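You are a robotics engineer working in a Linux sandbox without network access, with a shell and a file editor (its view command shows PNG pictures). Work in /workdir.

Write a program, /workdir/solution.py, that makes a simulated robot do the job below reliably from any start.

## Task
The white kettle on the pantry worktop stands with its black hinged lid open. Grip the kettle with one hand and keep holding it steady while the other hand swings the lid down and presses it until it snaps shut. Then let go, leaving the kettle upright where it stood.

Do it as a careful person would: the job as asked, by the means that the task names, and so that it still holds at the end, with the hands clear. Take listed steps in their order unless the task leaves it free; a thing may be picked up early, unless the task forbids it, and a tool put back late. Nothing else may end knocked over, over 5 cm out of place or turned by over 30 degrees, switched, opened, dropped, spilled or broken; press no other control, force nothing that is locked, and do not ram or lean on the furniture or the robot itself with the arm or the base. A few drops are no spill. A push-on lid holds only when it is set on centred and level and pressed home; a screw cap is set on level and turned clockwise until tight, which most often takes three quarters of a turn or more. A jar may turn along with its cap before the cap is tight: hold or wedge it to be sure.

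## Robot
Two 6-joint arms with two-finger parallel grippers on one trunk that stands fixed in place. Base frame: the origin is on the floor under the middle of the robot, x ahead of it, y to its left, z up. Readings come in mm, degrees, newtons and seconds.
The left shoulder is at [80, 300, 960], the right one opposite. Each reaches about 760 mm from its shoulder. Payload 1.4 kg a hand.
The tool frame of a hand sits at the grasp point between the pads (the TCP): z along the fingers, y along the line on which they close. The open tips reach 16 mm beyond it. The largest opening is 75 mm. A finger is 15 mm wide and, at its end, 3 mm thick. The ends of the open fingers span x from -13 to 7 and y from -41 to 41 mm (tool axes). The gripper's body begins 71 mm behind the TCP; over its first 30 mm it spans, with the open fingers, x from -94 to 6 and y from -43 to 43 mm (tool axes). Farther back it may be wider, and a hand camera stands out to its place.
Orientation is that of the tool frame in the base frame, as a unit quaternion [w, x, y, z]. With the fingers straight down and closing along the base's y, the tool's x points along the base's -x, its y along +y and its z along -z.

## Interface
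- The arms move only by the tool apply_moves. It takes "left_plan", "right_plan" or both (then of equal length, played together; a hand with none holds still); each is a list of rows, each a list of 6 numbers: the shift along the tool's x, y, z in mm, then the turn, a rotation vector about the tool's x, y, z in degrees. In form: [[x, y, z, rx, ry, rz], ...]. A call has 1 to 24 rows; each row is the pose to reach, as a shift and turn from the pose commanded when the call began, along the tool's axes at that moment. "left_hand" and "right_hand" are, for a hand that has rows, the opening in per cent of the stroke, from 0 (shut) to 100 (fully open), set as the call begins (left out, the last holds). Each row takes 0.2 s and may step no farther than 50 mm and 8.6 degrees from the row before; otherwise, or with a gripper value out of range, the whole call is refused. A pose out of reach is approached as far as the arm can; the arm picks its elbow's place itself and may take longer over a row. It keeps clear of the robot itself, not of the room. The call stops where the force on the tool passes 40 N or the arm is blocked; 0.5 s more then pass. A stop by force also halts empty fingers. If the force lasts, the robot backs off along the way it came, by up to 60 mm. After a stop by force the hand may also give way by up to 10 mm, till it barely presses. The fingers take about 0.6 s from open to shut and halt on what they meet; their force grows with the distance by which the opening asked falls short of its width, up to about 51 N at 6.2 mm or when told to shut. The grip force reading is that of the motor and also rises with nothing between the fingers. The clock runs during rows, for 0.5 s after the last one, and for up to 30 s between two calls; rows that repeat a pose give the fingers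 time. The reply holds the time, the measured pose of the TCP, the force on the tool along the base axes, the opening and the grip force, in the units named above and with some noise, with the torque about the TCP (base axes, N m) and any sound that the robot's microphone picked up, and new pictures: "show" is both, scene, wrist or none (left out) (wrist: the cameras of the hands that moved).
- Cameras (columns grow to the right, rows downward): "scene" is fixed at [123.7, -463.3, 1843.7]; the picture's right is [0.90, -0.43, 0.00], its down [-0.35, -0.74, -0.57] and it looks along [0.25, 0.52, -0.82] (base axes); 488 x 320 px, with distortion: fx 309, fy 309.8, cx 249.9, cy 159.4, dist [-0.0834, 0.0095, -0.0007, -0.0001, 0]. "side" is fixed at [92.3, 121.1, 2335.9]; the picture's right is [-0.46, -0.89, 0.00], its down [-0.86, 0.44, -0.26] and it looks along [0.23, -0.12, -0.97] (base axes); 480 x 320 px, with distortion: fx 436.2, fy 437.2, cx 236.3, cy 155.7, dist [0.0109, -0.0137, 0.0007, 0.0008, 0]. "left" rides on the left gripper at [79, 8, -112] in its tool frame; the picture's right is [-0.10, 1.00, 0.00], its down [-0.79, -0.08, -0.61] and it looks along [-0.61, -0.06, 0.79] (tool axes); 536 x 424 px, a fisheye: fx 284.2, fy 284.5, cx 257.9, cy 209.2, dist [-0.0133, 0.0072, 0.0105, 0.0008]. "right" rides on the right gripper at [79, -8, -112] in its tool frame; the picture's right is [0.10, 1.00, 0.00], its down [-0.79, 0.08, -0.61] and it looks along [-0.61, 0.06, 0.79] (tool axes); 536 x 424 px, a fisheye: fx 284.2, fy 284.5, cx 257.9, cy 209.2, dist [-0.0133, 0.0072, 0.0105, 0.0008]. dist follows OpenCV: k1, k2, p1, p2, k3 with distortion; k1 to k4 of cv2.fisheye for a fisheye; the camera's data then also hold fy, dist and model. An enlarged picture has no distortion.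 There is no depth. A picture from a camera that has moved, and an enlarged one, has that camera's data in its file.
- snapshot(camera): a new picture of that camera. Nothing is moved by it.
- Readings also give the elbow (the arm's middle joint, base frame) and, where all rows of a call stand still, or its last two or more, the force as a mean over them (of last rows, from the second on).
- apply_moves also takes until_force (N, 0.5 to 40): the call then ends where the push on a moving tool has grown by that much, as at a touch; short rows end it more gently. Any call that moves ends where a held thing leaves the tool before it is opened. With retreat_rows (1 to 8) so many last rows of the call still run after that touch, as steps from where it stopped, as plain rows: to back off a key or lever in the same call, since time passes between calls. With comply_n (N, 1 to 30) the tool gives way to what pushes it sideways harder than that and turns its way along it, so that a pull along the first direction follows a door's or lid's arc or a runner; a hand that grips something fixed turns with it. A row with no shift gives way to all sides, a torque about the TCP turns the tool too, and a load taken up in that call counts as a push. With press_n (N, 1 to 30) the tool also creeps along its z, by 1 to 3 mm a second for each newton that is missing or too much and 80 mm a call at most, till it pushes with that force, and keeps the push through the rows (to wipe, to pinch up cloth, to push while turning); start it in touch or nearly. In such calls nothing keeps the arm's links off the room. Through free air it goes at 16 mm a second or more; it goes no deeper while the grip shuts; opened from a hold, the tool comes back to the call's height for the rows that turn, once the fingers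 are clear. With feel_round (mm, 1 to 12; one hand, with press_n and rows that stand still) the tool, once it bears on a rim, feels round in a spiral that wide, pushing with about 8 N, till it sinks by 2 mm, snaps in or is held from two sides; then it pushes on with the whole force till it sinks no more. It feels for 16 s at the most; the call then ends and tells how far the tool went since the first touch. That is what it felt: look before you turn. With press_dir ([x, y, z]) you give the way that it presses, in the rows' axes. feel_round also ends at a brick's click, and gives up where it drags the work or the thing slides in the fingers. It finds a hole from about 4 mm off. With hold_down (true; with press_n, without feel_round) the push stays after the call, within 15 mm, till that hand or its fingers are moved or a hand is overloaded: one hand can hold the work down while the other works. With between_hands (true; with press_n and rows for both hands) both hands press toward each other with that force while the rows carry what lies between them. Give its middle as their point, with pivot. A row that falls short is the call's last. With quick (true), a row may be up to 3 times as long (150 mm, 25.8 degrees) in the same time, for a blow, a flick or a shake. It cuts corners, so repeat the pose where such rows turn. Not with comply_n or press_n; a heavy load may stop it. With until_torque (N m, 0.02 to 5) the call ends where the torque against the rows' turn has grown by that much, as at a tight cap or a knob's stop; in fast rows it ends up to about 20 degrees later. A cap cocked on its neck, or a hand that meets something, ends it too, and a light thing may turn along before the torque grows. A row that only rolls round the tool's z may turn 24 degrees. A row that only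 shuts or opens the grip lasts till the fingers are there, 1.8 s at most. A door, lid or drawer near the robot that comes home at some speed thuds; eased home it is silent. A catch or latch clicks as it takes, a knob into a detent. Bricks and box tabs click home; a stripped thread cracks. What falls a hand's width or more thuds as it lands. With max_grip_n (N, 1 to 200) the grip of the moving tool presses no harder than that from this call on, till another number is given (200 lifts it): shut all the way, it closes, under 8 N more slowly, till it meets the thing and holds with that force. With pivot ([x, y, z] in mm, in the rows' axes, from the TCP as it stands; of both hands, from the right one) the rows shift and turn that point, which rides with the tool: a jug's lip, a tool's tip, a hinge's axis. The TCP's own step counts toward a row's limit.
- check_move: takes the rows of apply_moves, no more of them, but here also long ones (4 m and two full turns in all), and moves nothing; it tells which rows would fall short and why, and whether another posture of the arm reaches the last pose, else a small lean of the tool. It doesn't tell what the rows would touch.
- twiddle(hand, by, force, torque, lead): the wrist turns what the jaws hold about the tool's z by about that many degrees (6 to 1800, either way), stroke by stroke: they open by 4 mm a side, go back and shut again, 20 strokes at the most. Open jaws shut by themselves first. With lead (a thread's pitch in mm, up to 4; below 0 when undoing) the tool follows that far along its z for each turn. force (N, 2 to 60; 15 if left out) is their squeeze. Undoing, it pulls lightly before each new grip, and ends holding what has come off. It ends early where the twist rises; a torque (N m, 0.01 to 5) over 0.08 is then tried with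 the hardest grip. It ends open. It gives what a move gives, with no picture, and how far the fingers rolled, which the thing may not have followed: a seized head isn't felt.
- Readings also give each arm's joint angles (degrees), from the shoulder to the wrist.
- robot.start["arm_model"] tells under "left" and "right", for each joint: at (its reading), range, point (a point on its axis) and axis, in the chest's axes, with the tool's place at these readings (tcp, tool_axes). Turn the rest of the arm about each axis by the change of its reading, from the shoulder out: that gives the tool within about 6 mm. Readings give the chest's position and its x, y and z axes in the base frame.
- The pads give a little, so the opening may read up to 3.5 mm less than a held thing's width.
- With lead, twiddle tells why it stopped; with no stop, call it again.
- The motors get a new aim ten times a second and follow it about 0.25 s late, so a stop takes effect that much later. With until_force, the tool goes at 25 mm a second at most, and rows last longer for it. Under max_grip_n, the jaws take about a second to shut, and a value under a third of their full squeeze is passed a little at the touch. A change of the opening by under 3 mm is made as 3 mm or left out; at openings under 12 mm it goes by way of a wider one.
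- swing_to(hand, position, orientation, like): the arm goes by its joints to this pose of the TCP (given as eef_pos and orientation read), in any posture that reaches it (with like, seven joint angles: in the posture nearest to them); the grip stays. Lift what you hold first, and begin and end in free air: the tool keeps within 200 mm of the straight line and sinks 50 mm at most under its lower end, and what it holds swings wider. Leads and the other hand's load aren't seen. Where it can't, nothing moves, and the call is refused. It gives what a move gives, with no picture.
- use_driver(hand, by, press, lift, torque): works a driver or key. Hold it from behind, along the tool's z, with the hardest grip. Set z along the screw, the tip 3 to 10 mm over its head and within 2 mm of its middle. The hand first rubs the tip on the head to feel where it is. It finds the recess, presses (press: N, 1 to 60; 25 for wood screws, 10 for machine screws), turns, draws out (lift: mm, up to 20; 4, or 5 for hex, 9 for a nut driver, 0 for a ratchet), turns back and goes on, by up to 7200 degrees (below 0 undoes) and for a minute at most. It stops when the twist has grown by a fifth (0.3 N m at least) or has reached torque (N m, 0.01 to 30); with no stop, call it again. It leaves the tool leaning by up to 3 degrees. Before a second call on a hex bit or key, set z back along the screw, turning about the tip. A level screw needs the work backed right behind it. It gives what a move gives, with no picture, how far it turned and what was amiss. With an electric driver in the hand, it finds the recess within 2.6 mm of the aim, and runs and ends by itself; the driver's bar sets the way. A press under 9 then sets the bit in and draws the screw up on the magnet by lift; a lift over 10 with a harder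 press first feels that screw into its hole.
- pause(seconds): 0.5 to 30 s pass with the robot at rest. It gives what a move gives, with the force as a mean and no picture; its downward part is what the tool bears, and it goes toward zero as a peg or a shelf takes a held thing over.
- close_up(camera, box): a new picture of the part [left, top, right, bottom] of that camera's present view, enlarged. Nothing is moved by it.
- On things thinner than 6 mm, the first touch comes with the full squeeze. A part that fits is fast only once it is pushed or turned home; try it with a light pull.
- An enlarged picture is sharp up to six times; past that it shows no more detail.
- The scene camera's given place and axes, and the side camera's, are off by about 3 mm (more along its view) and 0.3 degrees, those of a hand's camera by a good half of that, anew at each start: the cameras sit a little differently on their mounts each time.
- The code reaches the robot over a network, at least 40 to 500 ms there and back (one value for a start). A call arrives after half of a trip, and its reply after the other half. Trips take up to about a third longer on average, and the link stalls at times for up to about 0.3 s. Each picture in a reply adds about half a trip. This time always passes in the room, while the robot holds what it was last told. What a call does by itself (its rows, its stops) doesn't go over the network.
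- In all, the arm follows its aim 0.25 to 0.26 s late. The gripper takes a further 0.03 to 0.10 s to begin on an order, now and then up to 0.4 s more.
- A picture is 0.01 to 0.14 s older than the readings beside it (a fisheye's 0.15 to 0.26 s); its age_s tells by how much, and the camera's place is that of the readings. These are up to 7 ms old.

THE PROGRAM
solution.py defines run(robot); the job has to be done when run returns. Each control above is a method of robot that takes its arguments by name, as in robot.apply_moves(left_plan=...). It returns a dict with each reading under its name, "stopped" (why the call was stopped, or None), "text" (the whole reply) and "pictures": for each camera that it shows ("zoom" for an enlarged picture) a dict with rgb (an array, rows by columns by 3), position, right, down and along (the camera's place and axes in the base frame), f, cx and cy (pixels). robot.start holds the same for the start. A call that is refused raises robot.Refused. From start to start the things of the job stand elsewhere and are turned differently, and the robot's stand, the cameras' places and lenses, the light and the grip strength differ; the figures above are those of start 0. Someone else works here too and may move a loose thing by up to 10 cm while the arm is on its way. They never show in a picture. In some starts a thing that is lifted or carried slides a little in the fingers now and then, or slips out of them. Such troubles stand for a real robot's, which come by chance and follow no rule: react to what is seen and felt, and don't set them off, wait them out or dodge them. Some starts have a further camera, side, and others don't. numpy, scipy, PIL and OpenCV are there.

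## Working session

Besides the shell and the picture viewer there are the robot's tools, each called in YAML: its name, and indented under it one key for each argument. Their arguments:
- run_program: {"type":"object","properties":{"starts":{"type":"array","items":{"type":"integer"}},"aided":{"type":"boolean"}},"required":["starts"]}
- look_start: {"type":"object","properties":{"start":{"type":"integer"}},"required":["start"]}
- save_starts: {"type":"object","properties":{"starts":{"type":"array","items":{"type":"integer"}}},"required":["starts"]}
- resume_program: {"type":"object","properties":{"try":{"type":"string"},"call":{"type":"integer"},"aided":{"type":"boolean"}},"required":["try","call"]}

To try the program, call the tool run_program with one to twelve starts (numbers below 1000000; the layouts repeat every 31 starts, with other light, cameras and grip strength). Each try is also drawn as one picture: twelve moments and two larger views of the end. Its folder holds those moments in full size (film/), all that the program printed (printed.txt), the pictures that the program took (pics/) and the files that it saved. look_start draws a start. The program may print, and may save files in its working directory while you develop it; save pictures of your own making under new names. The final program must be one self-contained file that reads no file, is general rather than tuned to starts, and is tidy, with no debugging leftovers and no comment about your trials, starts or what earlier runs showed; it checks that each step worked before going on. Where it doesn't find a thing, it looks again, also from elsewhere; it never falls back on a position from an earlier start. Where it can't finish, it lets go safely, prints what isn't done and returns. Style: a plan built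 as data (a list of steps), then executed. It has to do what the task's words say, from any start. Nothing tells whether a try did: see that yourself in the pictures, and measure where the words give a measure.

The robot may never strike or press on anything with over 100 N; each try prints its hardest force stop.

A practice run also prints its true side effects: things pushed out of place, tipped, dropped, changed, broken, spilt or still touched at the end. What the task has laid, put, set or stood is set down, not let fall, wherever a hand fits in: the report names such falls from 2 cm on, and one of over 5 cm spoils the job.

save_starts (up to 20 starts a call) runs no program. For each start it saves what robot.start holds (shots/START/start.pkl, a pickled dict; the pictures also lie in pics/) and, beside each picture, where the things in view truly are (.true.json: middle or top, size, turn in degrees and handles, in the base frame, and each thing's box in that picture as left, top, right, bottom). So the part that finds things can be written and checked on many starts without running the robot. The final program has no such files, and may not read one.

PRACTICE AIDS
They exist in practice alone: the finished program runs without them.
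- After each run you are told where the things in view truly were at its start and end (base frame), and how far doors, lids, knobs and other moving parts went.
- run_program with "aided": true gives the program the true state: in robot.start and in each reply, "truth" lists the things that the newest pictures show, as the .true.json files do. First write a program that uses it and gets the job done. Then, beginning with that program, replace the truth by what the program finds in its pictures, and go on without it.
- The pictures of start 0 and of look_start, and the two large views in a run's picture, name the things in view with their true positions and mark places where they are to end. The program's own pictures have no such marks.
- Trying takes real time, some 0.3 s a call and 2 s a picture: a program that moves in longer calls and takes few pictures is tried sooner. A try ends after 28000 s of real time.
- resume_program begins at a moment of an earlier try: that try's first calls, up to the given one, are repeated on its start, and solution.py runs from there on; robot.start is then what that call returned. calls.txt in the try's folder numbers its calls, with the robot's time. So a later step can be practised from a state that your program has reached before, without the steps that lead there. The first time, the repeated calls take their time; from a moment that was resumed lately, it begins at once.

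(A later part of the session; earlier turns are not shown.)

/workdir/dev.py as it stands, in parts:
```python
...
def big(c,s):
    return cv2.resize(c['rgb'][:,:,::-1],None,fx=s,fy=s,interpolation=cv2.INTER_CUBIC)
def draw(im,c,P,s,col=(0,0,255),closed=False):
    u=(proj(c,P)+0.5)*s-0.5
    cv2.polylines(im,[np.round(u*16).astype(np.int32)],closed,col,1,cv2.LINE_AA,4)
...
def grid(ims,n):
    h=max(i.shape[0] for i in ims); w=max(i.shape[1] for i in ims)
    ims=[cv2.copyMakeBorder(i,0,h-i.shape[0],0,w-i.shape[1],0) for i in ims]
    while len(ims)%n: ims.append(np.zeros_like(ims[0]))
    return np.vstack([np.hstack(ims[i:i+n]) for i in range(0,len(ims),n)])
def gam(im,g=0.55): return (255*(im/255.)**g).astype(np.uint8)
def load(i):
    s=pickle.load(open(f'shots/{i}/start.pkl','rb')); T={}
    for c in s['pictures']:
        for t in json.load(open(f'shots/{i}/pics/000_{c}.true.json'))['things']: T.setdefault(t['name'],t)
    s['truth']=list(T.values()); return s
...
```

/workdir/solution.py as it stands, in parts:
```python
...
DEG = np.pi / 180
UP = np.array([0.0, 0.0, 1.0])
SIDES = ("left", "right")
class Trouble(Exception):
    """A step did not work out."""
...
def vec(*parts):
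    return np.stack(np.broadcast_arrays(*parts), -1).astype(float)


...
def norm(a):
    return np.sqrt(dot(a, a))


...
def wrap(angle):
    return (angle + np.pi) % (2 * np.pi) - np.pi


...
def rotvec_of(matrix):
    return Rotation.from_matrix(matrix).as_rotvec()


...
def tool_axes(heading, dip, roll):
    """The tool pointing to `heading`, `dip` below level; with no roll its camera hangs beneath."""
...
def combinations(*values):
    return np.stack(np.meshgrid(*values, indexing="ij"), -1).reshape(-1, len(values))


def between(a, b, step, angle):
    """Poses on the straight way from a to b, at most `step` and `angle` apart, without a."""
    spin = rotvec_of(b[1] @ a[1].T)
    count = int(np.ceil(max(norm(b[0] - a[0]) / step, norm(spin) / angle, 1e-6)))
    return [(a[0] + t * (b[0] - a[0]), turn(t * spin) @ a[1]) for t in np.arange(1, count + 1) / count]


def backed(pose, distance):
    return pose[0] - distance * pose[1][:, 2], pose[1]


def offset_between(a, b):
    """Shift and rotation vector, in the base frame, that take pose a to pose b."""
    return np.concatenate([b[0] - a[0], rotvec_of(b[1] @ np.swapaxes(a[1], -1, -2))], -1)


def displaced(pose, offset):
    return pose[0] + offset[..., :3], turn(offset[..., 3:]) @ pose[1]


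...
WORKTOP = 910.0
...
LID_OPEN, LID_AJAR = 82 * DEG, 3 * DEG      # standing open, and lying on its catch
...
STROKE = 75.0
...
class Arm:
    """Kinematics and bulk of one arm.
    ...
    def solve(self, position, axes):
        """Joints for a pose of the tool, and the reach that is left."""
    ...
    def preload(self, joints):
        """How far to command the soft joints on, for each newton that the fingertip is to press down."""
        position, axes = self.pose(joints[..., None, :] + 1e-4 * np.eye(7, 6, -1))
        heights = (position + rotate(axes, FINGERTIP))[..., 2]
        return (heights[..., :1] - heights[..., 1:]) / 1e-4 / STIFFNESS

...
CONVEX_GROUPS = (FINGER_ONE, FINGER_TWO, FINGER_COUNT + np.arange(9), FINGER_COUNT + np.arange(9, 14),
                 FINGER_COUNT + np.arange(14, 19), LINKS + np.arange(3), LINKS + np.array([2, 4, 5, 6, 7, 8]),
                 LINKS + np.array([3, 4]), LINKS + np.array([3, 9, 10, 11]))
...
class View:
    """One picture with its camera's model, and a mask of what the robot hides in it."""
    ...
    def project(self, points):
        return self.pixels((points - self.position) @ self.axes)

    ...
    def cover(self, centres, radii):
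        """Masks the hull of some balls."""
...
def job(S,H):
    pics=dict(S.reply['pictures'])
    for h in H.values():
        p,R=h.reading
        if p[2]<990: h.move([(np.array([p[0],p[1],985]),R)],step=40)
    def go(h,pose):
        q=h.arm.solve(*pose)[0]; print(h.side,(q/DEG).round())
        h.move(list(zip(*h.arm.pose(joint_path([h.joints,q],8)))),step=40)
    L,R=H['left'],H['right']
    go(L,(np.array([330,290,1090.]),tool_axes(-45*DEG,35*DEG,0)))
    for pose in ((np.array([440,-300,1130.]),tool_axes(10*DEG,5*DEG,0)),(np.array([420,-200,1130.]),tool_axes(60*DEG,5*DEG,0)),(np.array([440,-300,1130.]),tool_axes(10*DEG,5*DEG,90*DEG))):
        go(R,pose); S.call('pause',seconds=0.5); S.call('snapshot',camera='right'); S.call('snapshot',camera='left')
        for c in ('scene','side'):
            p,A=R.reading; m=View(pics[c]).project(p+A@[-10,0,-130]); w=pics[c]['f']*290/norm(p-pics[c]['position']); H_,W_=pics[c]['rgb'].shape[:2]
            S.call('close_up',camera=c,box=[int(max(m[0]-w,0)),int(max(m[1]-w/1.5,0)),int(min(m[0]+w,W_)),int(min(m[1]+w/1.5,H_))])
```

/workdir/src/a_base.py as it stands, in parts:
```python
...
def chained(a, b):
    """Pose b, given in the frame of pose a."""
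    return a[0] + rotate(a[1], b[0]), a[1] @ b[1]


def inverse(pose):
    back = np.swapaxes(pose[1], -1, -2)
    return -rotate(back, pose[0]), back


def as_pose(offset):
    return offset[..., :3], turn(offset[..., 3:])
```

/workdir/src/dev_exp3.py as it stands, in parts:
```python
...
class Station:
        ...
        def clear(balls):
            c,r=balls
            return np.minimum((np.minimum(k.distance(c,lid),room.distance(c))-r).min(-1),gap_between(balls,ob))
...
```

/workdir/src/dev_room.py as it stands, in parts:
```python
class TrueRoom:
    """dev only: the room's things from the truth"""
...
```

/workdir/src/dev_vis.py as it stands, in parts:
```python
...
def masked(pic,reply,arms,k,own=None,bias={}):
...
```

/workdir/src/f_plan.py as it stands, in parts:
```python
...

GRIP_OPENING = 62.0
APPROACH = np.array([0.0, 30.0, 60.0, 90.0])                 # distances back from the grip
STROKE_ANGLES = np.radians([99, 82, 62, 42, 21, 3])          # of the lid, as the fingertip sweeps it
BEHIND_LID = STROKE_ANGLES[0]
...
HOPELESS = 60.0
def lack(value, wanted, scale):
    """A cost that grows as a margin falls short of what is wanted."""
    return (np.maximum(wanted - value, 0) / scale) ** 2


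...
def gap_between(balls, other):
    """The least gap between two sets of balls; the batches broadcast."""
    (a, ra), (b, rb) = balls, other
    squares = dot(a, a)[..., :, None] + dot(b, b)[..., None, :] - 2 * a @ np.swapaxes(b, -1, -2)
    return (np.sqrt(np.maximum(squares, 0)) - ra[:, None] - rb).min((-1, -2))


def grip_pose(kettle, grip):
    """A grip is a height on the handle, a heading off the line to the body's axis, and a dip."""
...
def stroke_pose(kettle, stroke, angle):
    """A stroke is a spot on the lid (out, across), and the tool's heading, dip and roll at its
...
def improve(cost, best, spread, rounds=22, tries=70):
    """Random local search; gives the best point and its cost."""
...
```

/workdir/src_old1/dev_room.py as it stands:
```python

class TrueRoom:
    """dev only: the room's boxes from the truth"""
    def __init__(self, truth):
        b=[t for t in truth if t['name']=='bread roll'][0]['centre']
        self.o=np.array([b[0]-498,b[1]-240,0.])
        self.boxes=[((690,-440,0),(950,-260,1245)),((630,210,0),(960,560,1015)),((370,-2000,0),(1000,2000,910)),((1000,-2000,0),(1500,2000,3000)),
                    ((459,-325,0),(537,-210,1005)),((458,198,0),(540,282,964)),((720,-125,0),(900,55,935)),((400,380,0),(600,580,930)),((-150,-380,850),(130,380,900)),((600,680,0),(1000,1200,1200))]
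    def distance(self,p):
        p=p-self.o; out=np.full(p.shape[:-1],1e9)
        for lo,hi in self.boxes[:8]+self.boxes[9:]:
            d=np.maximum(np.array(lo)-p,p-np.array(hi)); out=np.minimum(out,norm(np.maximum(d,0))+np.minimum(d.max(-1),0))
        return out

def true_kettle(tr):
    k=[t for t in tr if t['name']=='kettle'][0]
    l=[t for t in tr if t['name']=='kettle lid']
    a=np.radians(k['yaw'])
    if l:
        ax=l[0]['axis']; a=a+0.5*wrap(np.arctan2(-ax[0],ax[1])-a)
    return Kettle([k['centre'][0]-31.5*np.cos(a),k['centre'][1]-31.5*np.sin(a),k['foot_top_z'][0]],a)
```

View /workdir/pics/a.png

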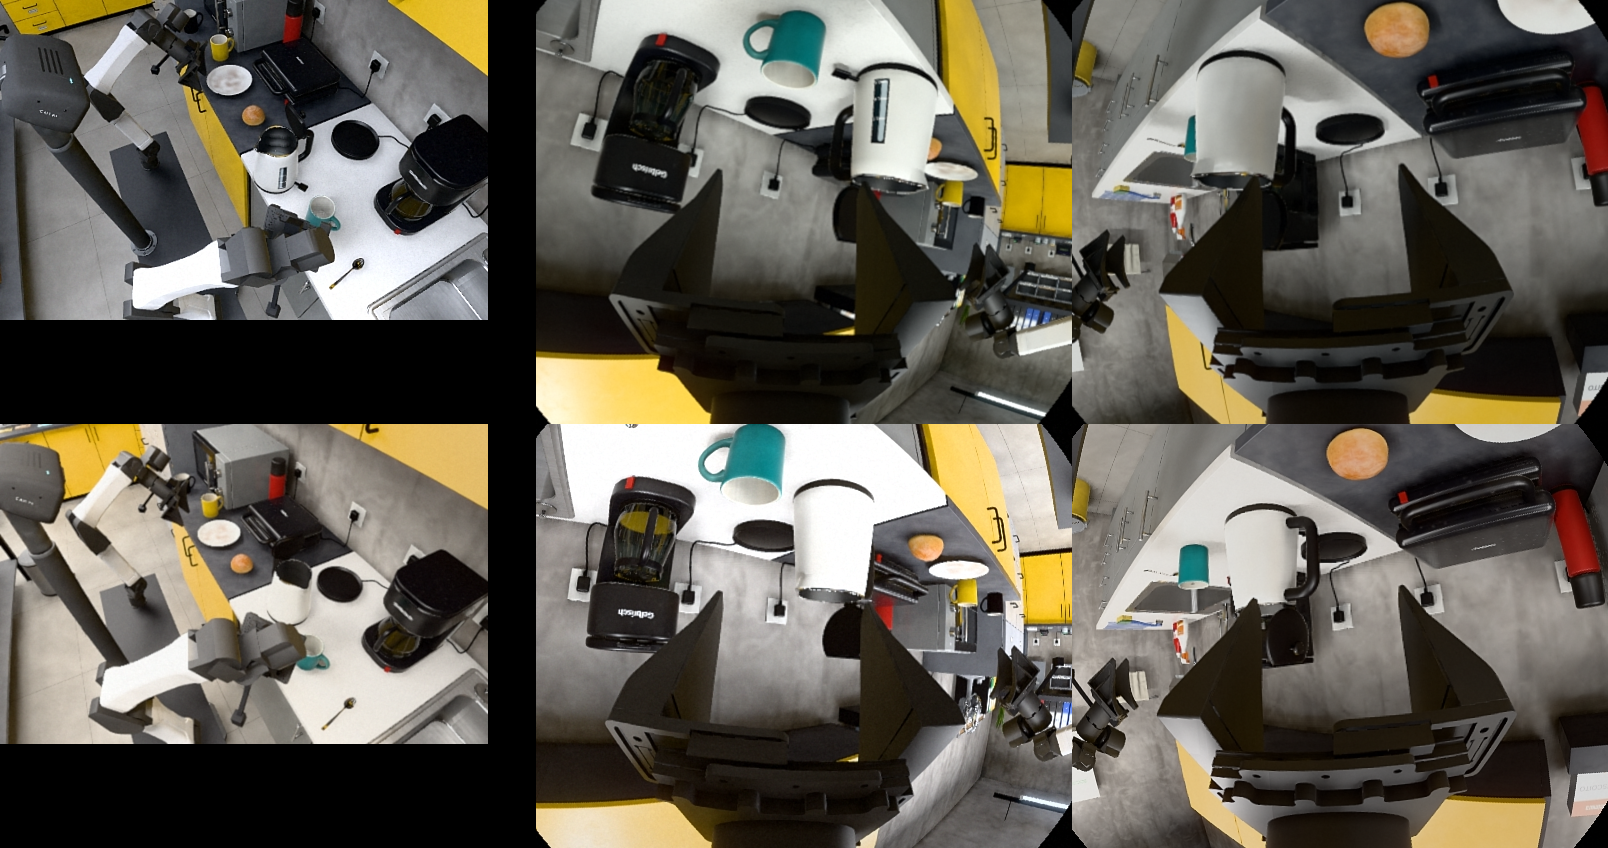

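```bash
cd /workdir && python3 - <<'EOF'
import dev,cv2,numpy as np
ims=[]
for i in (0,20,7):
    s=dev.load(i)
    for n in ('scene','side'):
        c=s['pictures'][n]; im=dev.gam(dev.big(c,1.1))
        for x,col in ((0,(0,0,255)),(-100,(0,255,0))):
            dev.draw(im,c,np.array([[x,0,z] for z in np.linspace(900,1600,15)]),1.1,col)
        ims.append(im)
cv2.imwrite('pics/a.png',dev.grid([ims[i] for i in (0,2,4,1,3,5)],3))
EOF
```

```text
(no output)
```

View /workdir/pics/a.png

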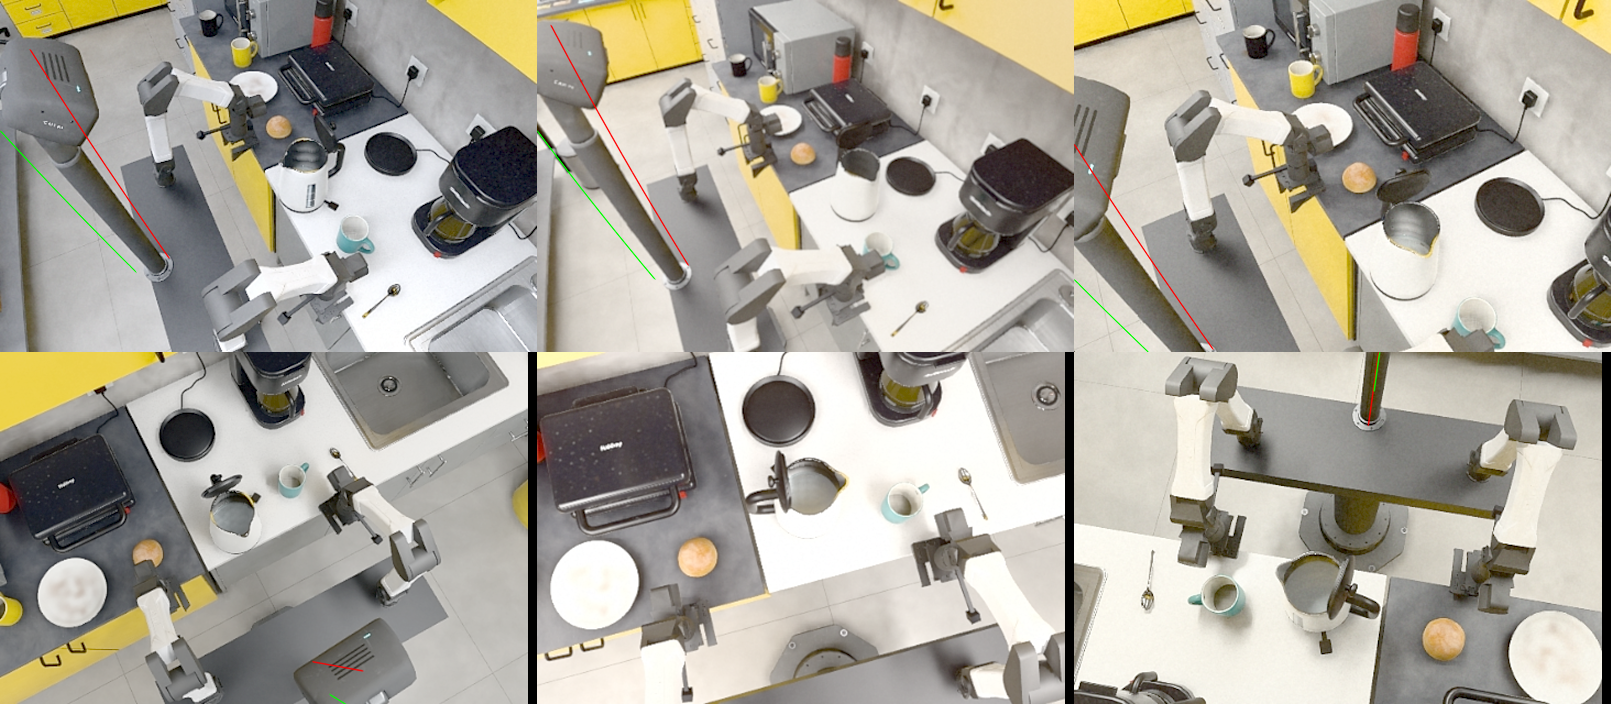

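```bash
cd /workdir && cat > src/g_motion.py <<'EOF'


# ---------------------------------------------------------------- moving

def joint_path(vias, samples):
    """Joints along straight legs through the via points (batches of them)."""
    t = np.linspace(0, 1, samples + 1)[1:, None]
    legs = [a[..., None, :] + t * (b - a)[..., None, :] for a, b in zip(vias, vias[1:])]
    return np.concatenate(np.broadcast_arrays(*legs), -2)


def find_route(arm, start, goal, opening, clearance):
    """Joints along a short way from start to goal that keeps clear; also its least clearance."""
    ends = np.array([clearance(arm.balls(joints, opening)) for joints in (start, goal)])
    tips = arm.pose(np.array([start, goal]))[0]
    room = min(10 * DEG, arm.room(start), arm.room(goal))

    def survey(vias):
        path = joint_path([start, vias[:, :6], vias[:, 6:], goal], 7)
        gaps = clearance(arm.balls(path, opening))
        tip = arm.pose(path)[0]
        wanted = np.minimum((ends[:, None, None] + 0.3 * norm(tip - tips[:, None, None])).min(0) - 2, 60)
        whole = np.concatenate([np.broadcast_to(start, (len(path), 1, 6)), path], 1)
        length = norm(np.diff(arm.pose(whole)[0], axis=1)).sum(1) / 300 + norm(np.diff(whole, axis=1)).sum(1) / 2
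        cost = (length + lack(gaps, wanted, 8).max(1) + lack(arm.room(path), room, 2 * DEG).max(1)
                + lack(path[..., 2], 22 * DEG, 5 * DEG).max(1))
        return cost, path, gaps

    direct = np.concatenate([start + (goal - start) / 3, start + 2 * (goal - start) / 3])
    spread = np.tile(np.radians([15, 18, 22, 25, 22, 25]), 2) * min(1, 0.3 + norm(goal - start))
    vias, _ = improve(lambda v: survey(v)[0], direct, spread, rounds=14, tries=40)
    _, path, gaps = survey(vias[None])
    return path[0], gaps.min()


class Station:
    """The robot, its latest readings, and how many clicks it has heard."""

    def __init__(self, robot):
        self.robot, self.reply, self.clicks = robot, dict(robot.start), 0

    def call(self, control, **arguments):
        try:
            reply = getattr(self.robot, control)(**arguments)
        except self.robot.Refused as refusal:
            raise Trouble(f"{control} was refused: {refusal}") from refusal
        self.reply.update(reply)
        self.clicks += "click" in str(reply.get("heard", ""))
        return reply


class Hand:
    """One arm as it is commanded and read.

    `sag` is how far the reading rests from the command, and `bias` how far the tool truly is
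    from the reading. Poses given to the methods are true ones.
    """

    def __init__(self, station, side):
        self.station, self.side = station, side
        self.arm = Arm(side, station.reply)
        self.command = self.reading
        self.sag, self.bias = np.zeros(6), np.zeros(6)

    @property
    def reading(self):
        w, x, y, z = self.station.reply[self.side + "_orientation"]
        return np.array(self.station.reply[self.side + "_eef_pos"], float), Rotation.from_quat([x, y, z, w]).as_matrix()

    @property
    def pose(self):
        return chained(self.reading, as_pose(self.bias))

    @property
    def opening(self):
        return self.station.reply[self.side + "_opening"]

    @property
    def squeeze(self):
        return self.station.reply[self.side + "_finger_force"]

    @property
    def joints(self):
        return self.arm.solve(*self.pose)[0]

    def balls(self):
        return self.arm.balls(self.joints, self.opening)

    def within_limits(self, joints):
        return np.clip(joints, self.arm.limits[:, 0] + 2 * DEG, self.arm.limits[:, 1] - 2 * DEG)

    def command_for(self, pose):
        command = displaced(chained(pose, inverse(as_pose(self.bias))), -self.sag)
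        return self.arm.pose(self.within_limits(self.arm.solve(*command)[0]))

    def send(self, commands, opening=None, **options):
        """Plays commanded poses, one to a row."""
        if opening is not None:
            options[self.side + "_hand"] = 100 * opening / STROKE
        for first in range(0, len(commands), 24):
            (origin, axes), part = self.command, commands[first:first + 24]
            rows = [[*((position - origin) @ axes), *np.degrees(rotvec_of(axes.T @ turned))] for position, turned in part]
            reply = self.station.call("apply_moves", **{self.side + "_plan": np.round(rows, 3).tolist()}, **options)
            stopped = reply["stopped"] or next((key for key in reply if "out of reach" in key), None)
            if stopped:
                self.command, self.sag = self.reading, np.zeros(6)
                raise Trouble(f"the {self.side} arm was stopped: {stopped}")
            self.command = part[-1]

    def move(self, poses, step=35.0, **options):
        """Glides through the poses, at most `step` mm to a row, and comes to rest."""
        fine = [self.command]
        for pose in poses:
            fine += between(fine[-1], self.command_for(pose), step / 10, step / 55 * DEG)
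        phases = np.linspace(0, np.pi, len(fine) // 6 + 3)[1:]
        rows = [fine[round((len(fine) - 1) * (1 - np.cos(phase)) / 2)] for phase in phases]
        self.send(rows + rows[-1:] * 2, **options)
        lag = offset_between(self.command, self.reading)
        if norm(lag[:3]) > 35:
            raise Trouble(f"the {self.side} arm is held back by something")
        self.sag = lag

    def settle(self, pose, tolerance=2.0):
        """Corrects the command until the tool rests at the pose."""
        for _ in range(3):
            error = offset_between(self.pose, pose)
            if norm(error[:3]) > tolerance or norm(error[3:]) > tolerance * DEG:
                self.move([pose], step=10.0)

    def set_fingers(self, opening, **options):
        self.send([self.command] * 5, opening, **options)

    def press_down(self, force):
        """Winds the soft joints up until the fingertip presses with that force, and lets off again."""
        joints = self.arm.solve(*self.command)[0]
        fine = self.arm.pose(self.within_limits(joints + np.arange(force + 0.1)[:, None] * self.arm.preload(joints)))
        steps = offset_between((fine[0][:-1], fine[1][:-1]), (fine[0][1:], fine[1][1:]))
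        stride = int(np.clip(min(45 / norm(steps[:, :3]).max(), 8 * DEG / norm(steps[:, 3:]).max()), 1, 4))
        rising = list(zip(*fine))[::-stride][::-1]
        self.send(rising + rising[-1:] * 3 + rising[-2::-1] + [self.command])
EOF
cat > src/h_clutter.py <<'EOF'
EOF
cat > src/i_job.py <<'EOF'


# ---------------------------------------------------------------- the job

# Where the left tool looks out from (x, y, z, heading, dip), well clear of the worktop; mirrored for the right.
LOOKOUTS = ((265, 255, 1165, -32, 37), (290, 230, 1200, -12, 35), (300, 310, 1110, -45, 33))
HALTS = (260, 130, 55, 0)           # how far before its goal a travelling hand stops to look
GRIP_FORCE = 30.0
HANDLE_WIDTHS = (17.0, 29.0)        # what the opening reads with the handle between the pads
LID_LOW = 14 * DEG
PRESS_FORCES = (14, 21, 28, 35)
BIAS_DRIFT = 0.7 * HAND_DOUBT       # how much a bias may change from one halt to the next
ATTEMPTS = 5


def lookout_pose(side, lookout):
    x, y, z, heading, dip = lookout
    mirror = 1 if side == "left" else -1
    return vec(x, mirror * y, z), tool_axes(mirror * heading * DEG, dip * DEG, 0)


class Job:
    """What is known of the scene, and the steps of the job."""

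    def __init__(self, robot):
        self.station = Station(robot)
        self.hands = {side: Hand(self.station, side) for side in SIDES}
        self.fixed_views = {name: View(picture) for name, picture in robot.start["pictures"].items() if name not in SIDES}
        self.kettle = self.lid = self.clutter = None
        self.holder = self.closer = self.grip = self.stroke = None
        self.views = []
        self.trail = []             # the holding hand's moves since it left its lookout
        self.closer_out = False
        self.latched = False

    # ---- looking

    def other(self, hand):
        return self.hands[SIDES[1 - SIDES.index(hand.side)]]

    def view(self, camera):
        """A new picture, with the arms masked."""
        if camera in SIDES:
            view = View(self.station.call("snapshot", camera=camera)["pictures"][camera], self.hands[camera].reading)
        else:
            whole = self.fixed_views[camera]
            corners = np.clip(whole.project(combinations(*WORK_AREA.T)), 0, whole.usable.shape[::-1])
            box = np.concatenate([corners.min(0), corners.max(0)]).astype(int).tolist()
            view = View(self.station.call("close_up", camera=camera, box=box)["pictures"]["zoom"])
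        target = WORK_AREA.mean(0) if self.kettle is None else self.kettle.position + 100 * UP
        for side, hand in self.hands.items():
            if side == camera:
                centres, radii = hand.arm.balls(hand.arm.solve(*hand.reading)[0], hand.opening)
                for group in CONVEX_GROUPS[:4]:
                    view.cover(centres[group], radii[group] + 2)
                continue
            centres, radii = hand.balls()
            if camera in SIDES:
                centres = chained(chained(view.mount, inverse(self.hands[camera].pose)), (centres, np.eye(3)))[0]
            for group in CONVEX_GROUPS:
                if norm(centres[group] - view.position).min() < norm(target - view.position) + 60:
                    view.cover(centres[group], radii[group] + 8)
        return view

    def locate(self, lid_angles):
        """Finds the kettle with all cameras, from one lookout after the other."""
        for lookout in LOOKOUTS:
            for side, hand in self.hands.items():
                goal = hand.arm.solve(*lookout_pose(side, lookout))[0]
                if norm(goal - hand.joints) > 15 * DEG:
                    hand.move(zip(*hand.arm.pose(joint_path([hand.joints, goal], 8))), opening=STROKE)
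            self.views = [self.view(camera) for camera in (*SIDES, *self.fixed_views)]
            found = find_kettle(self.views, lid_angles)
            if found:
                return found
        raise Trouble("the kettle is not to be seen")

    def take_bearings(self, hand, lid_angles=None):
        """Corrects the hand's bias by its own camera, if that shows the kettle; says whether it does."""
        view = self.view(hand.side)
        fits = {angle: lock_on(view, self.kettle, angle, KNOWN[:4], hand.bias, BIAS_DRIFT) for angle in lid_angles or [self.lid]}
        angle = max(fits, key=lambda angle: fits[angle].evidence)
        if fits[angle].quality < PLAIN_FIT or fits[angle].count < 60:
            return False
        hand.bias, self.lid = fits[angle].bias, angle
        return True

    def check_unmoved(self):
        """The idle hand's camera keeps watch on the kettle until it is held."""
        fit = lock_on(self.view(self.closer.side), self.kettle, self.lid, np.array([25, 25, 1, 8 * DEG]),
                      self.closer.bias, 0.05 * HAND_DOUBT)
        shift, turned = norm(fit.kettle.position - self.kettle.position), abs(wrap(fit.kettle.yaw - self.kettle.yaw))
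        if fit.count > 60 and (fit.quality < 0.75 * PLAIN_FIT or shift > 15 or turned > 10 * DEG):
            raise Trouble("the kettle is no longer where it was")

    # ---- getting about

    def route(self, hand, goal, opening):
        """Poses that take the hand to the goal, round the kettle, the other things and the other arm."""
        other = self.other(hand).balls()

        def clearance(balls):
            centres, radii = balls
            things = np.min([self.kettle.distance(centres, self.lid), self.clutter.distance(centres) + 10,
                             centres[..., 2] - WORKTOP], 0)
            return np.minimum((things - radii).min(-1), gap_between(balls, other))

        path, gap = find_route(hand.arm, hand.joints, hand.arm.solve(*goal)[0], opening, clearance)
        if gap < min(3, clearance(hand.balls()) - 3):
            raise Trouble(f"there is no free way for the {hand.side} hand")
        return list(zip(*hand.arm.pose(path)))

    def advance(self, hand, poses, **options):
        """Moves a hand on, and looks; says whether its own camera shows the kettle."""
        if hand is self.holder:
            self.trail.append(([hand.pose] + poses, hand.bias, options))
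        hand.move(poses, **options)
        if hand is self.holder:
            self.check_unmoved()
        return self.take_bearings(hand)

    def travel(self, hand, goal, opening):
        """Brings a hand to the goal in ever shorter hops."""
        poses = []
        for halt in HALTS:
            poses = self.route(hand, goal, opening)
            steps = np.array([offset_between(a, b) for a, b in zip([hand.pose] + poses, poses)])
            lengths = norm(steps[:, :3]) + 80 * norm(steps[:, 3:])
            left = lengths.sum() - np.cumsum(lengths)
            if halt == 0 or lengths.sum() > 1.4 * halt:
                seen = self.advance(hand, poses[:np.argmin(np.abs(left - halt)) + 1], step=15 + halt / 12)
        if not seen:
            raise Trouble(f"the {hand.side} hand's camera does not show the kettle")
        hand.settle(goal)

    def check_grip(self):
        if not (HANDLE_WIDTHS[0] < self.holder.opening < HANDLE_WIDTHS[1] and self.holder.squeeze > 0.4 * GRIP_FORCE):
            raise Trouble(f"the handle is not in the grip, which is {self.holder.opening} mm wide")

    def on_lid(self, angle):
        return stroke_pose(self.kettle, self.stroke, np.array(angle))

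    # ---- the steps

    def raise_hands(self):
        for hand in self.hands.values():
            position, axes = hand.pose
            if position[2] < WORKTOP + 70:
                hand.move([(vec(*position[:2], WORKTOP + 75), axes)])

    def survey(self):
        self.lid, fits = self.locate((LID_OPEN, LID_AJAR))
        self.kettle = fits[0].kettle
        for hand, fit in zip(self.hands.values(), fits):
            hand.bias = fit.bias
        self.clutter = Clutter(self.views, fits, self.lid)

    def choose(self):
        options = [(*choose_plan(hand.arm, self.other(hand).arm, self.kettle, self.clutter), hand) for hand in self.hands.values()]
        cost, self.grip, self.stroke, self.holder = min(options, key=lambda option: option[0])
        self.closer = self.other(self.holder)
        if cost > HOPELESS:
            raise Trouble("the handle and the lid cannot both be reached")

    def reach_handle(self):
        goal = grip_pose(self.kettle, self.grip)
        self.check_unmoved()
        self.holder.set_fingers(GRIP_OPENING)
        self.travel(self.holder, backed(goal, APPROACH[-1]), GRIP_OPENING)
        for distance in APPROACH[-2::-1]:
            if not self.advance(self.holder, [backed(goal, distance)], step=8.0):
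                raise Trouble("the handle is lost from sight")
            self.holder.settle(backed(goal, distance))

    def grip_handle(self):
        self.holder.set_fingers(0, max_grip_n=GRIP_FORCE)
        self.holder.set_fingers(0)
        self.check_grip()

    def reach_lid(self):
        self.closer.set_fingers(0)
        self.closer_out = True
        self.travel(self.closer, self.on_lid(BEHIND_LID), 0)

    def swing_lid(self):
        self.check_grip()
        self.station.clicks = 0
        self.closer.move([self.on_lid(angle) for angle in np.linspace(BEHIND_LID, LID_LOW, 12)], step=12.0)
        if not self.take_bearings(self.closer, (LID_AJAR, LID_LOW, LID_OPEN)) or self.lid == LID_OPEN:
            raise Trouble("the lid has not come down")

    def press_lid(self):
        self.closer.settle(self.on_lid(LID_LOW))
        self.closer.move([self.on_lid(LID_AJAR)], step=6.0)
        for force in PRESS_FORCES:
            self.check_grip()
            self.closer.press_down(force)
            if self.station.clicks:
                self.latched, self.lid = True, 0.0
                return
        raise Trouble("the lid does not snap shut")

    def withdraw_closer(self):
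        if self.closer_out:
            position, axes = self.closer.pose
            self.closer.move([(position + 25 * UP, axes)], step=12.0)
            self.closer.move(self.route(self.closer, lookout_pose(self.closer.side, LOOKOUTS[0]), 0))
            self.closer.set_fingers(STROKE)
            self.closer_out = False

    def withdraw_holder(self):
        if self.trail:
            self.holder.set_fingers(GRIP_OPENING)
            while self.trail:
                poses, self.holder.bias, options = self.trail.pop()
                self.holder.move(poses[-2::-1], **options)
            self.holder.set_fingers(STROKE)

    def inspect(self):
        lid, fits = self.locate((0.0, LID_OPEN))
        if lid == LID_OPEN:
            self.latched = False
            raise Trouble("the lid stands open again")
        if norm(fits[0].kettle.position - self.kettle.position) > 30:
            print("The kettle has shifted on the worktop.")


PLAN = [
    ("raise the hands", Job.raise_hands),
    ("find the kettle and the things round it", Job.survey),
    ("choose the hands, the grip and the stroke", Job.choose),
    ("reach for the handle", Job.reach_handle),
    ("grip the handle", Job.grip_handle),
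    ("reach behind the lid", Job.reach_lid),
    ("swing the lid down", Job.swing_lid),
    ("press the lid until it snaps", Job.press_lid),
    ("take the pressing hand away", Job.withdraw_closer),
    ("let go of the handle", Job.withdraw_holder),
    ("see that the kettle stands shut", Job.inspect),
]
RETREAT = [
    ("take the pressing hand away", Job.withdraw_closer),
    ("let go of the handle", Job.withdraw_holder),
]


def carry_out(job, steps):
    """Runs the steps in their order; gives the names of those that are not done."""
    for index, (name, action) in enumerate(steps):
        try:
            action(job)
        except Trouble as trouble:
            print(f"Could not {name}: {trouble}.")
            return [name for name, _ in steps[index:]]
    return []


def run(robot):
    job = Job(robot)
    for _ in range(ATTEMPTS):
        undone = carry_out(job, PLAN)
        if not undone:
            print("The lid is shut and the hands are clear.")
            return
        for step in RETREAT:
            carry_out(job, [step])
        if job.latched:
            print("The lid is shut.")
            return
    print("Not done:", "; ".join(undone))
EOF
cat > src/dev_log.py <<'EOF'


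# ======== dev only
import pickle, time, traceback
LOG=[]; NOTES=[]
def note(*a): NOTES.append(' '.join(str(x) for x in a))
np.set_printoptions(linewidth=200,suppress=True)
def r1(b): return np.round(np.concatenate([b[:3],np.asarray(b[3:])/DEG]),1).tolist()
_call=Station.call
def call(self,control,**kw):
    r=_call(self,control,**kw)
    LOG.append(dict(name=control,kw=kw,r=r,tag=TAG[0]))
    extra={k:v for k,v in r.items() if not k.startswith(('left_','right_','chest','t','pictures','stopped'))}
    if extra or r.get('stopped'): note('   reply',len(LOG),extra,r.get('stopped'))
    return r
Station.call=call
TAG=['']; JOB=[None]; LOOKS=[]
_lock=lock_on
def _wrap(name):
    f=getattr(Job,name)
    def g(self,*a,**k):
        global lock_on
        fits=[]
        def spy(view,kettle,lid,*aa):
            x=_lock(view,kettle,lid,*aa); fits.append((lid,x)); LOOKS.append(dict(call=len(LOG),kind=name,tag=TAG[0],usable=view.usable,mount=view.mount,k=(kettle.position,kettle.yaw),lid=lid,args=aa,bias=x.bias,k2=(x.kettle.position,x.kettle.yaw),q=x.quality,n=x.count)); return x
        lock_on=spy
        try: return f(self,*a,**k)
        finally:
            lock_on=_lock
            h=a[0] if a else self.closer
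            for lid,x in fits:
                if name=='check_unmoved': note('   watch',len(LOG),f'q{x.quality:.2f}/{x.count}',r1([*(x.kettle.position-self.kettle.position),wrap(x.kettle.yaw-self.kettle.yaw)]))
                else: note('   look',len(LOG),h.side,f'lid{lid/DEG:.0f} q{x.quality:.2f}/{x.count} e{x.evidence:.0f}',r1(x.bias),'sag',r1(h.sag))
    setattr(Job,name,g)
_wrap('take_bearings'); _wrap('check_unmoved')
_fr=find_route
def find_route(*a):
    p,g=_fr(*a); note('   route',a[0].side,'gap',round(g),'len',round(norm(np.diff(a[0].pose(p)[0],axis=0)).sum())); return p,g
_cp=choose_plan
def choose_plan(*a):
    r=_cp(*a); note('   plan',a[0].side,round(min(r[0],9999),1),*([] if r[1] is None else [np.round(r[1]/[1,DEG,DEG]),np.round(r[2]/([1,1]+[DEG]*6))])); return r
_fk=find_kettle
SURVEYS=[]
def find_kettle(views,lids):
    r=_fk(views,lids)
    note('   find',len(LOG),r and (round(r[0]/DEG),r[1][0].kettle.position.round(),round(r[1][0].kettle.yaw/DEG),[(round(float(f.quality),2),f.count) for f in r[1]]))
    SURVEYS.append(dict(call=len(LOG),views=[(v.picture,v.mount if v.on_hand else None,v.usable) for v in views],lid=r and r[0],k=r and (r[1][0].kettle.position,r[1][0].kettle.yaw),biases=r and [f.bias for f in r[1]],q=r and [f.quality for f in r[1]]))
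    return r
_pd=Hand.press_down
def press_down(self,force):
    try: _pd(self,force)
    finally: note('   press',len(LOG),force,'clicks',self.station.clicks,'off',r1(offset_between(self.command,self.reading))); PRESS.append(force)
Hand.press_down=press_down; PRESS=[]
def _step(name,f):
    def g(job):
        JOB[0]=job; TAG[0]=f.__name__; t=time.process_time(); note(f.__name__,len(LOG))
        try: f(job)
        except Trouble as e: note('   TROUBLE',e); raise
        finally:
            if f.__name__=='grip_handle': note('   grip',job.holder.opening,job.holder.squeeze)
    return name,g
PLAN=[_step(*s) for s in PLAN]; RETREAT=[_step(*s) for s in RETREAT]
_run=run
def run(robot):
    global Clutter
    if 'truth' in robot.start and 'Clutter' not in globals():
        room=TrueRoom(robot.start['truth']); Clutter=lambda *a: room
    t=time.time()
    try: _run(robot)
    except Exception: traceback.print_exc()
    print('calls',len(LOG),'press',PRESS,'secs',round(time.time()-t))
    open('notes.txt','w').write('\n'.join(NOTES)+'\n')
    pickle.dump(dict(start=robot.start,log=LOG,looks=LOOKS,surveys=SURVEYS),open('log.pkl','wb'))
EOF
sed -i 's/^GRIP_OPENING = 62.0/GRIP_OPENING = 52.0/; s/^APPROACH = np.array(\[0.0, 30.0, 60.0, 90.0\])  /APPROACH = np.array([0.0, 24.0, 48.0])        /' src/f_plan.py
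sed -i 's/(4,3,3)/(len(APPROACH),3,3)/' t4.py
cat > build.sh <<'EOF'
#!/bin/bash
cd /workdir
if [ "$1" = final ]; then cat src/[a-i]_*.py > solution.py; else cat src/[a-i]_*.py src/dev_room.py src/dev_log.py > solution.py; fi
python3 -c "import ast;ast.parse(open('solution.py').read())" && wc -l solution.py
EOF
chmod +x build.sh; ./build.sh; grep -n "heard" -r runs/007_start10/printed.txt | head -3; python3 - <<'EOF'
import pickle
D=pickle.load(open('/workdir/runs/007_start10/log.pkl','rb'))
for e in D['log']:
    x={k:v for k,v in e['r'].items() if not k.startswith(('left_','right_','chest','t','pictures'))}
    if len(x)>1: print(x)
EOF
```

```text
1360 solution.py
8:14 [577.5, 7.8, 1138.7] [28.1, 21.4, 0.0, 77.0, 4.1, 92.3, 27.2] [-0.5, -1.5, 11.8] [-0.0] ['heard: click']Traceback (most recent call last):
  File "<stdin>", line 2, in <module>
FileNotFoundError: [Errno 2] No such file or directory: '/workdir/runs/007_start10/log.pkl'
```

run_program:
  starts: [10,4]
  aided: true

```text
start 10: the program ran to its end; ended at 222 s after 110 calls; force stops 0; side effects: none; picture: runs/013_start10/film.png
truly, at the start (base frame, mm): kettle middle [562.0, -53.0, 1008.0], turned -133.0 degrees; kettle lid middle [548.0, -69.0, 1166.0], turned to 81.9 degrees (shut 0.0, open 82.0); mug middle [548.0, -310.0, 957.0], turned -72.0 degrees; bread roll middle [548.0, 190.0, 933.0]; side plate middle [548.0, 430.0, 920.0], turned 0.0 degrees; teaspoon middle [528.0, -480.0, 917.0], turned 10.0 degrees; kettle switch middle [476.0, -4.0, 932.0], turned to -0.0 degrees (shut 0.0, open 14.0); sandwich press switch middle [697.0, 190.0, 938.0], turned to -7.0 degrees (shut -7.0, open 7.0); pantry unit cupboard door middle [477.0, -228.0, 515.0], turned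 to 0.0 degrees (shut 0.0, open 94.0); mug middle [601.0, 620.0, 957.0], turned 0.0 degrees; snack cupboard second door middle [457.0, 330.0, 480.0], turned to 0.0 degrees (shut 0.0, open 92.0)
truly, at the end (base frame, mm): kettle middle [563.0, -53.0, 1008.0], turned -133.0 degrees; kettle lid middle [583.0, -33.0, 1109.0], turned to -0.0 degrees (shut 0.0, open 82.0); mug middle [548.0, -310.0, 957.0], turned -72.0 degrees; bread roll middle [548.0, 190.0, 933.0]; kettle switch middle [476.0, -6.0, 932.0], turned to 0.0 degrees (shut 0.0, open 14.0); side plate middle [548.0, 430.0, 920.0], turned 0.0 degrees; teaspoon middle [528.0, -480.0, 917.0], turned 10.0 degrees
truly, parts that move: kettle lid turns from 0 (shut) to 82 (open) degrees: 81.9 at the start, -0 to 81.9 on the way, -0 at the end; kettle switch turns from 0 (shut) to 14 (open) degrees: -0 at the start, -0 to -0 on the way, 0 at the end; sandwich press switch turns from -7 (shut) to 7 (open) degrees: -7 at the start, -7 to -7 on the way, -7 at the end; pantry unit cupboard door turns from 0 (shut) to 94 (open) degrees: 0 at the start, 0 to 0 on the way, 0 at the end; snack cupboard second door turns from 0 (shut) to 92 (open) degrees: 0 at the start, 0 to 0 on the way, 0 at the end; coffee machine switch turns from -7 (shut) to 7 (open) degrees: -7 at the start, -7 to -7 on the way, -7 at the end; sandwich press plate turns from 0 (shut) to 100 (open) degrees: -0 at the start, -0 to -0 on the way, -0 at the end
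Could not reach behind the lid: the left hand's camera does not show the kettle.
The lid is shut and the hands are clear.
calls 110 press [14, 21] secs 599

start 4: the program ran to its end; ended at 408 s after 180 calls; force stops 0; side effects: none; picture: runs/013_start4/film.png
truly, at the start (base frame, mm): kettle middle [571.0, 19.0, 1008.0], turned 174.0 degrees; kettle lid middle [549.0, 21.0, 1166.0], turned to 81.9 degrees (shut 0.0, open 82.0); bread roll middle [598.0, 240.0, 933.0]; mug middle [598.0, -260.0, 957.0], turned -72.0 degrees; teaspoon middle [578.0, -430.0, 917.0], turned 10.0 degrees; kettle switch middle [556.0, 118.0, 932.0], turned to -0.0 degrees (shut 0.0, open 14.0); side plate middle [598.0, 480.0, 920.0], turned 0.0 degrees; pantry unit cupboard door middle [527.0, -178.0, 515.0], turned to 0.0 degrees (shut 0.0, open 94.0); snack cupboard second door middle [507.0, 380.0, 480.0], turned to 0.0 degrees (shut 0.0, open 92.0); mug middle [651.0, 670.0, 957.0], turned 0.0 degrees
truly, at the end (base frame, mm): kettle middle [571.0, 19.0, 1008.0], turned 174.0 degrees; kettle lid middle [598.0, 16.0, 1109.0], turned to -0.0 degrees (shut 0.0, open 82.0); mug middle [598.0, -260.0, 957.0], turned -72.0 degrees; kettle switch middle [556.0, 117.0, 932.0], turned to 0.0 degrees (shut 0.0, open 14.0); bread roll middle [598.0, 240.0, 933.0]; teaspoon middle [578.0, -430.0, 917.0], turned 10.0 degrees
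truly, parts that move: kettle lid turns from 0 (shut) to 82 (open) degrees: 81.9 at the start, -0 to 81.9 on the way, -0 at the end; kettle switch turns from 0 (shut) to 14 (open) degrees: -0 at the start, -0 to -0 on the way, 0 at the end; pantry unit cupboard door turns from 0 (shut) to 94 (open) degrees: 0 at the start, 0 to 0 on the way, 0 at the end; snack cupboard second door turns from 0 (shut) to 92 (open) degrees: 0 at the start, 0 to 0 on the way, 0 at the end; sandwich press switch turns from -7 (shut) to 7 (open) degrees: -7 at the start, -7 to -7 on the way, -7 at the end; coffee machine lid turns from 0 (shut) to 100 (open) degrees: -0 at the start, -0 to -0 on the way, -0 at the end
Could not swing the lid down: the lid has not come down.
Could not swing the lid down: the lid has not come down.
The lid is shut and the hands are clear.
calls 180 press [14] secs 1036
```

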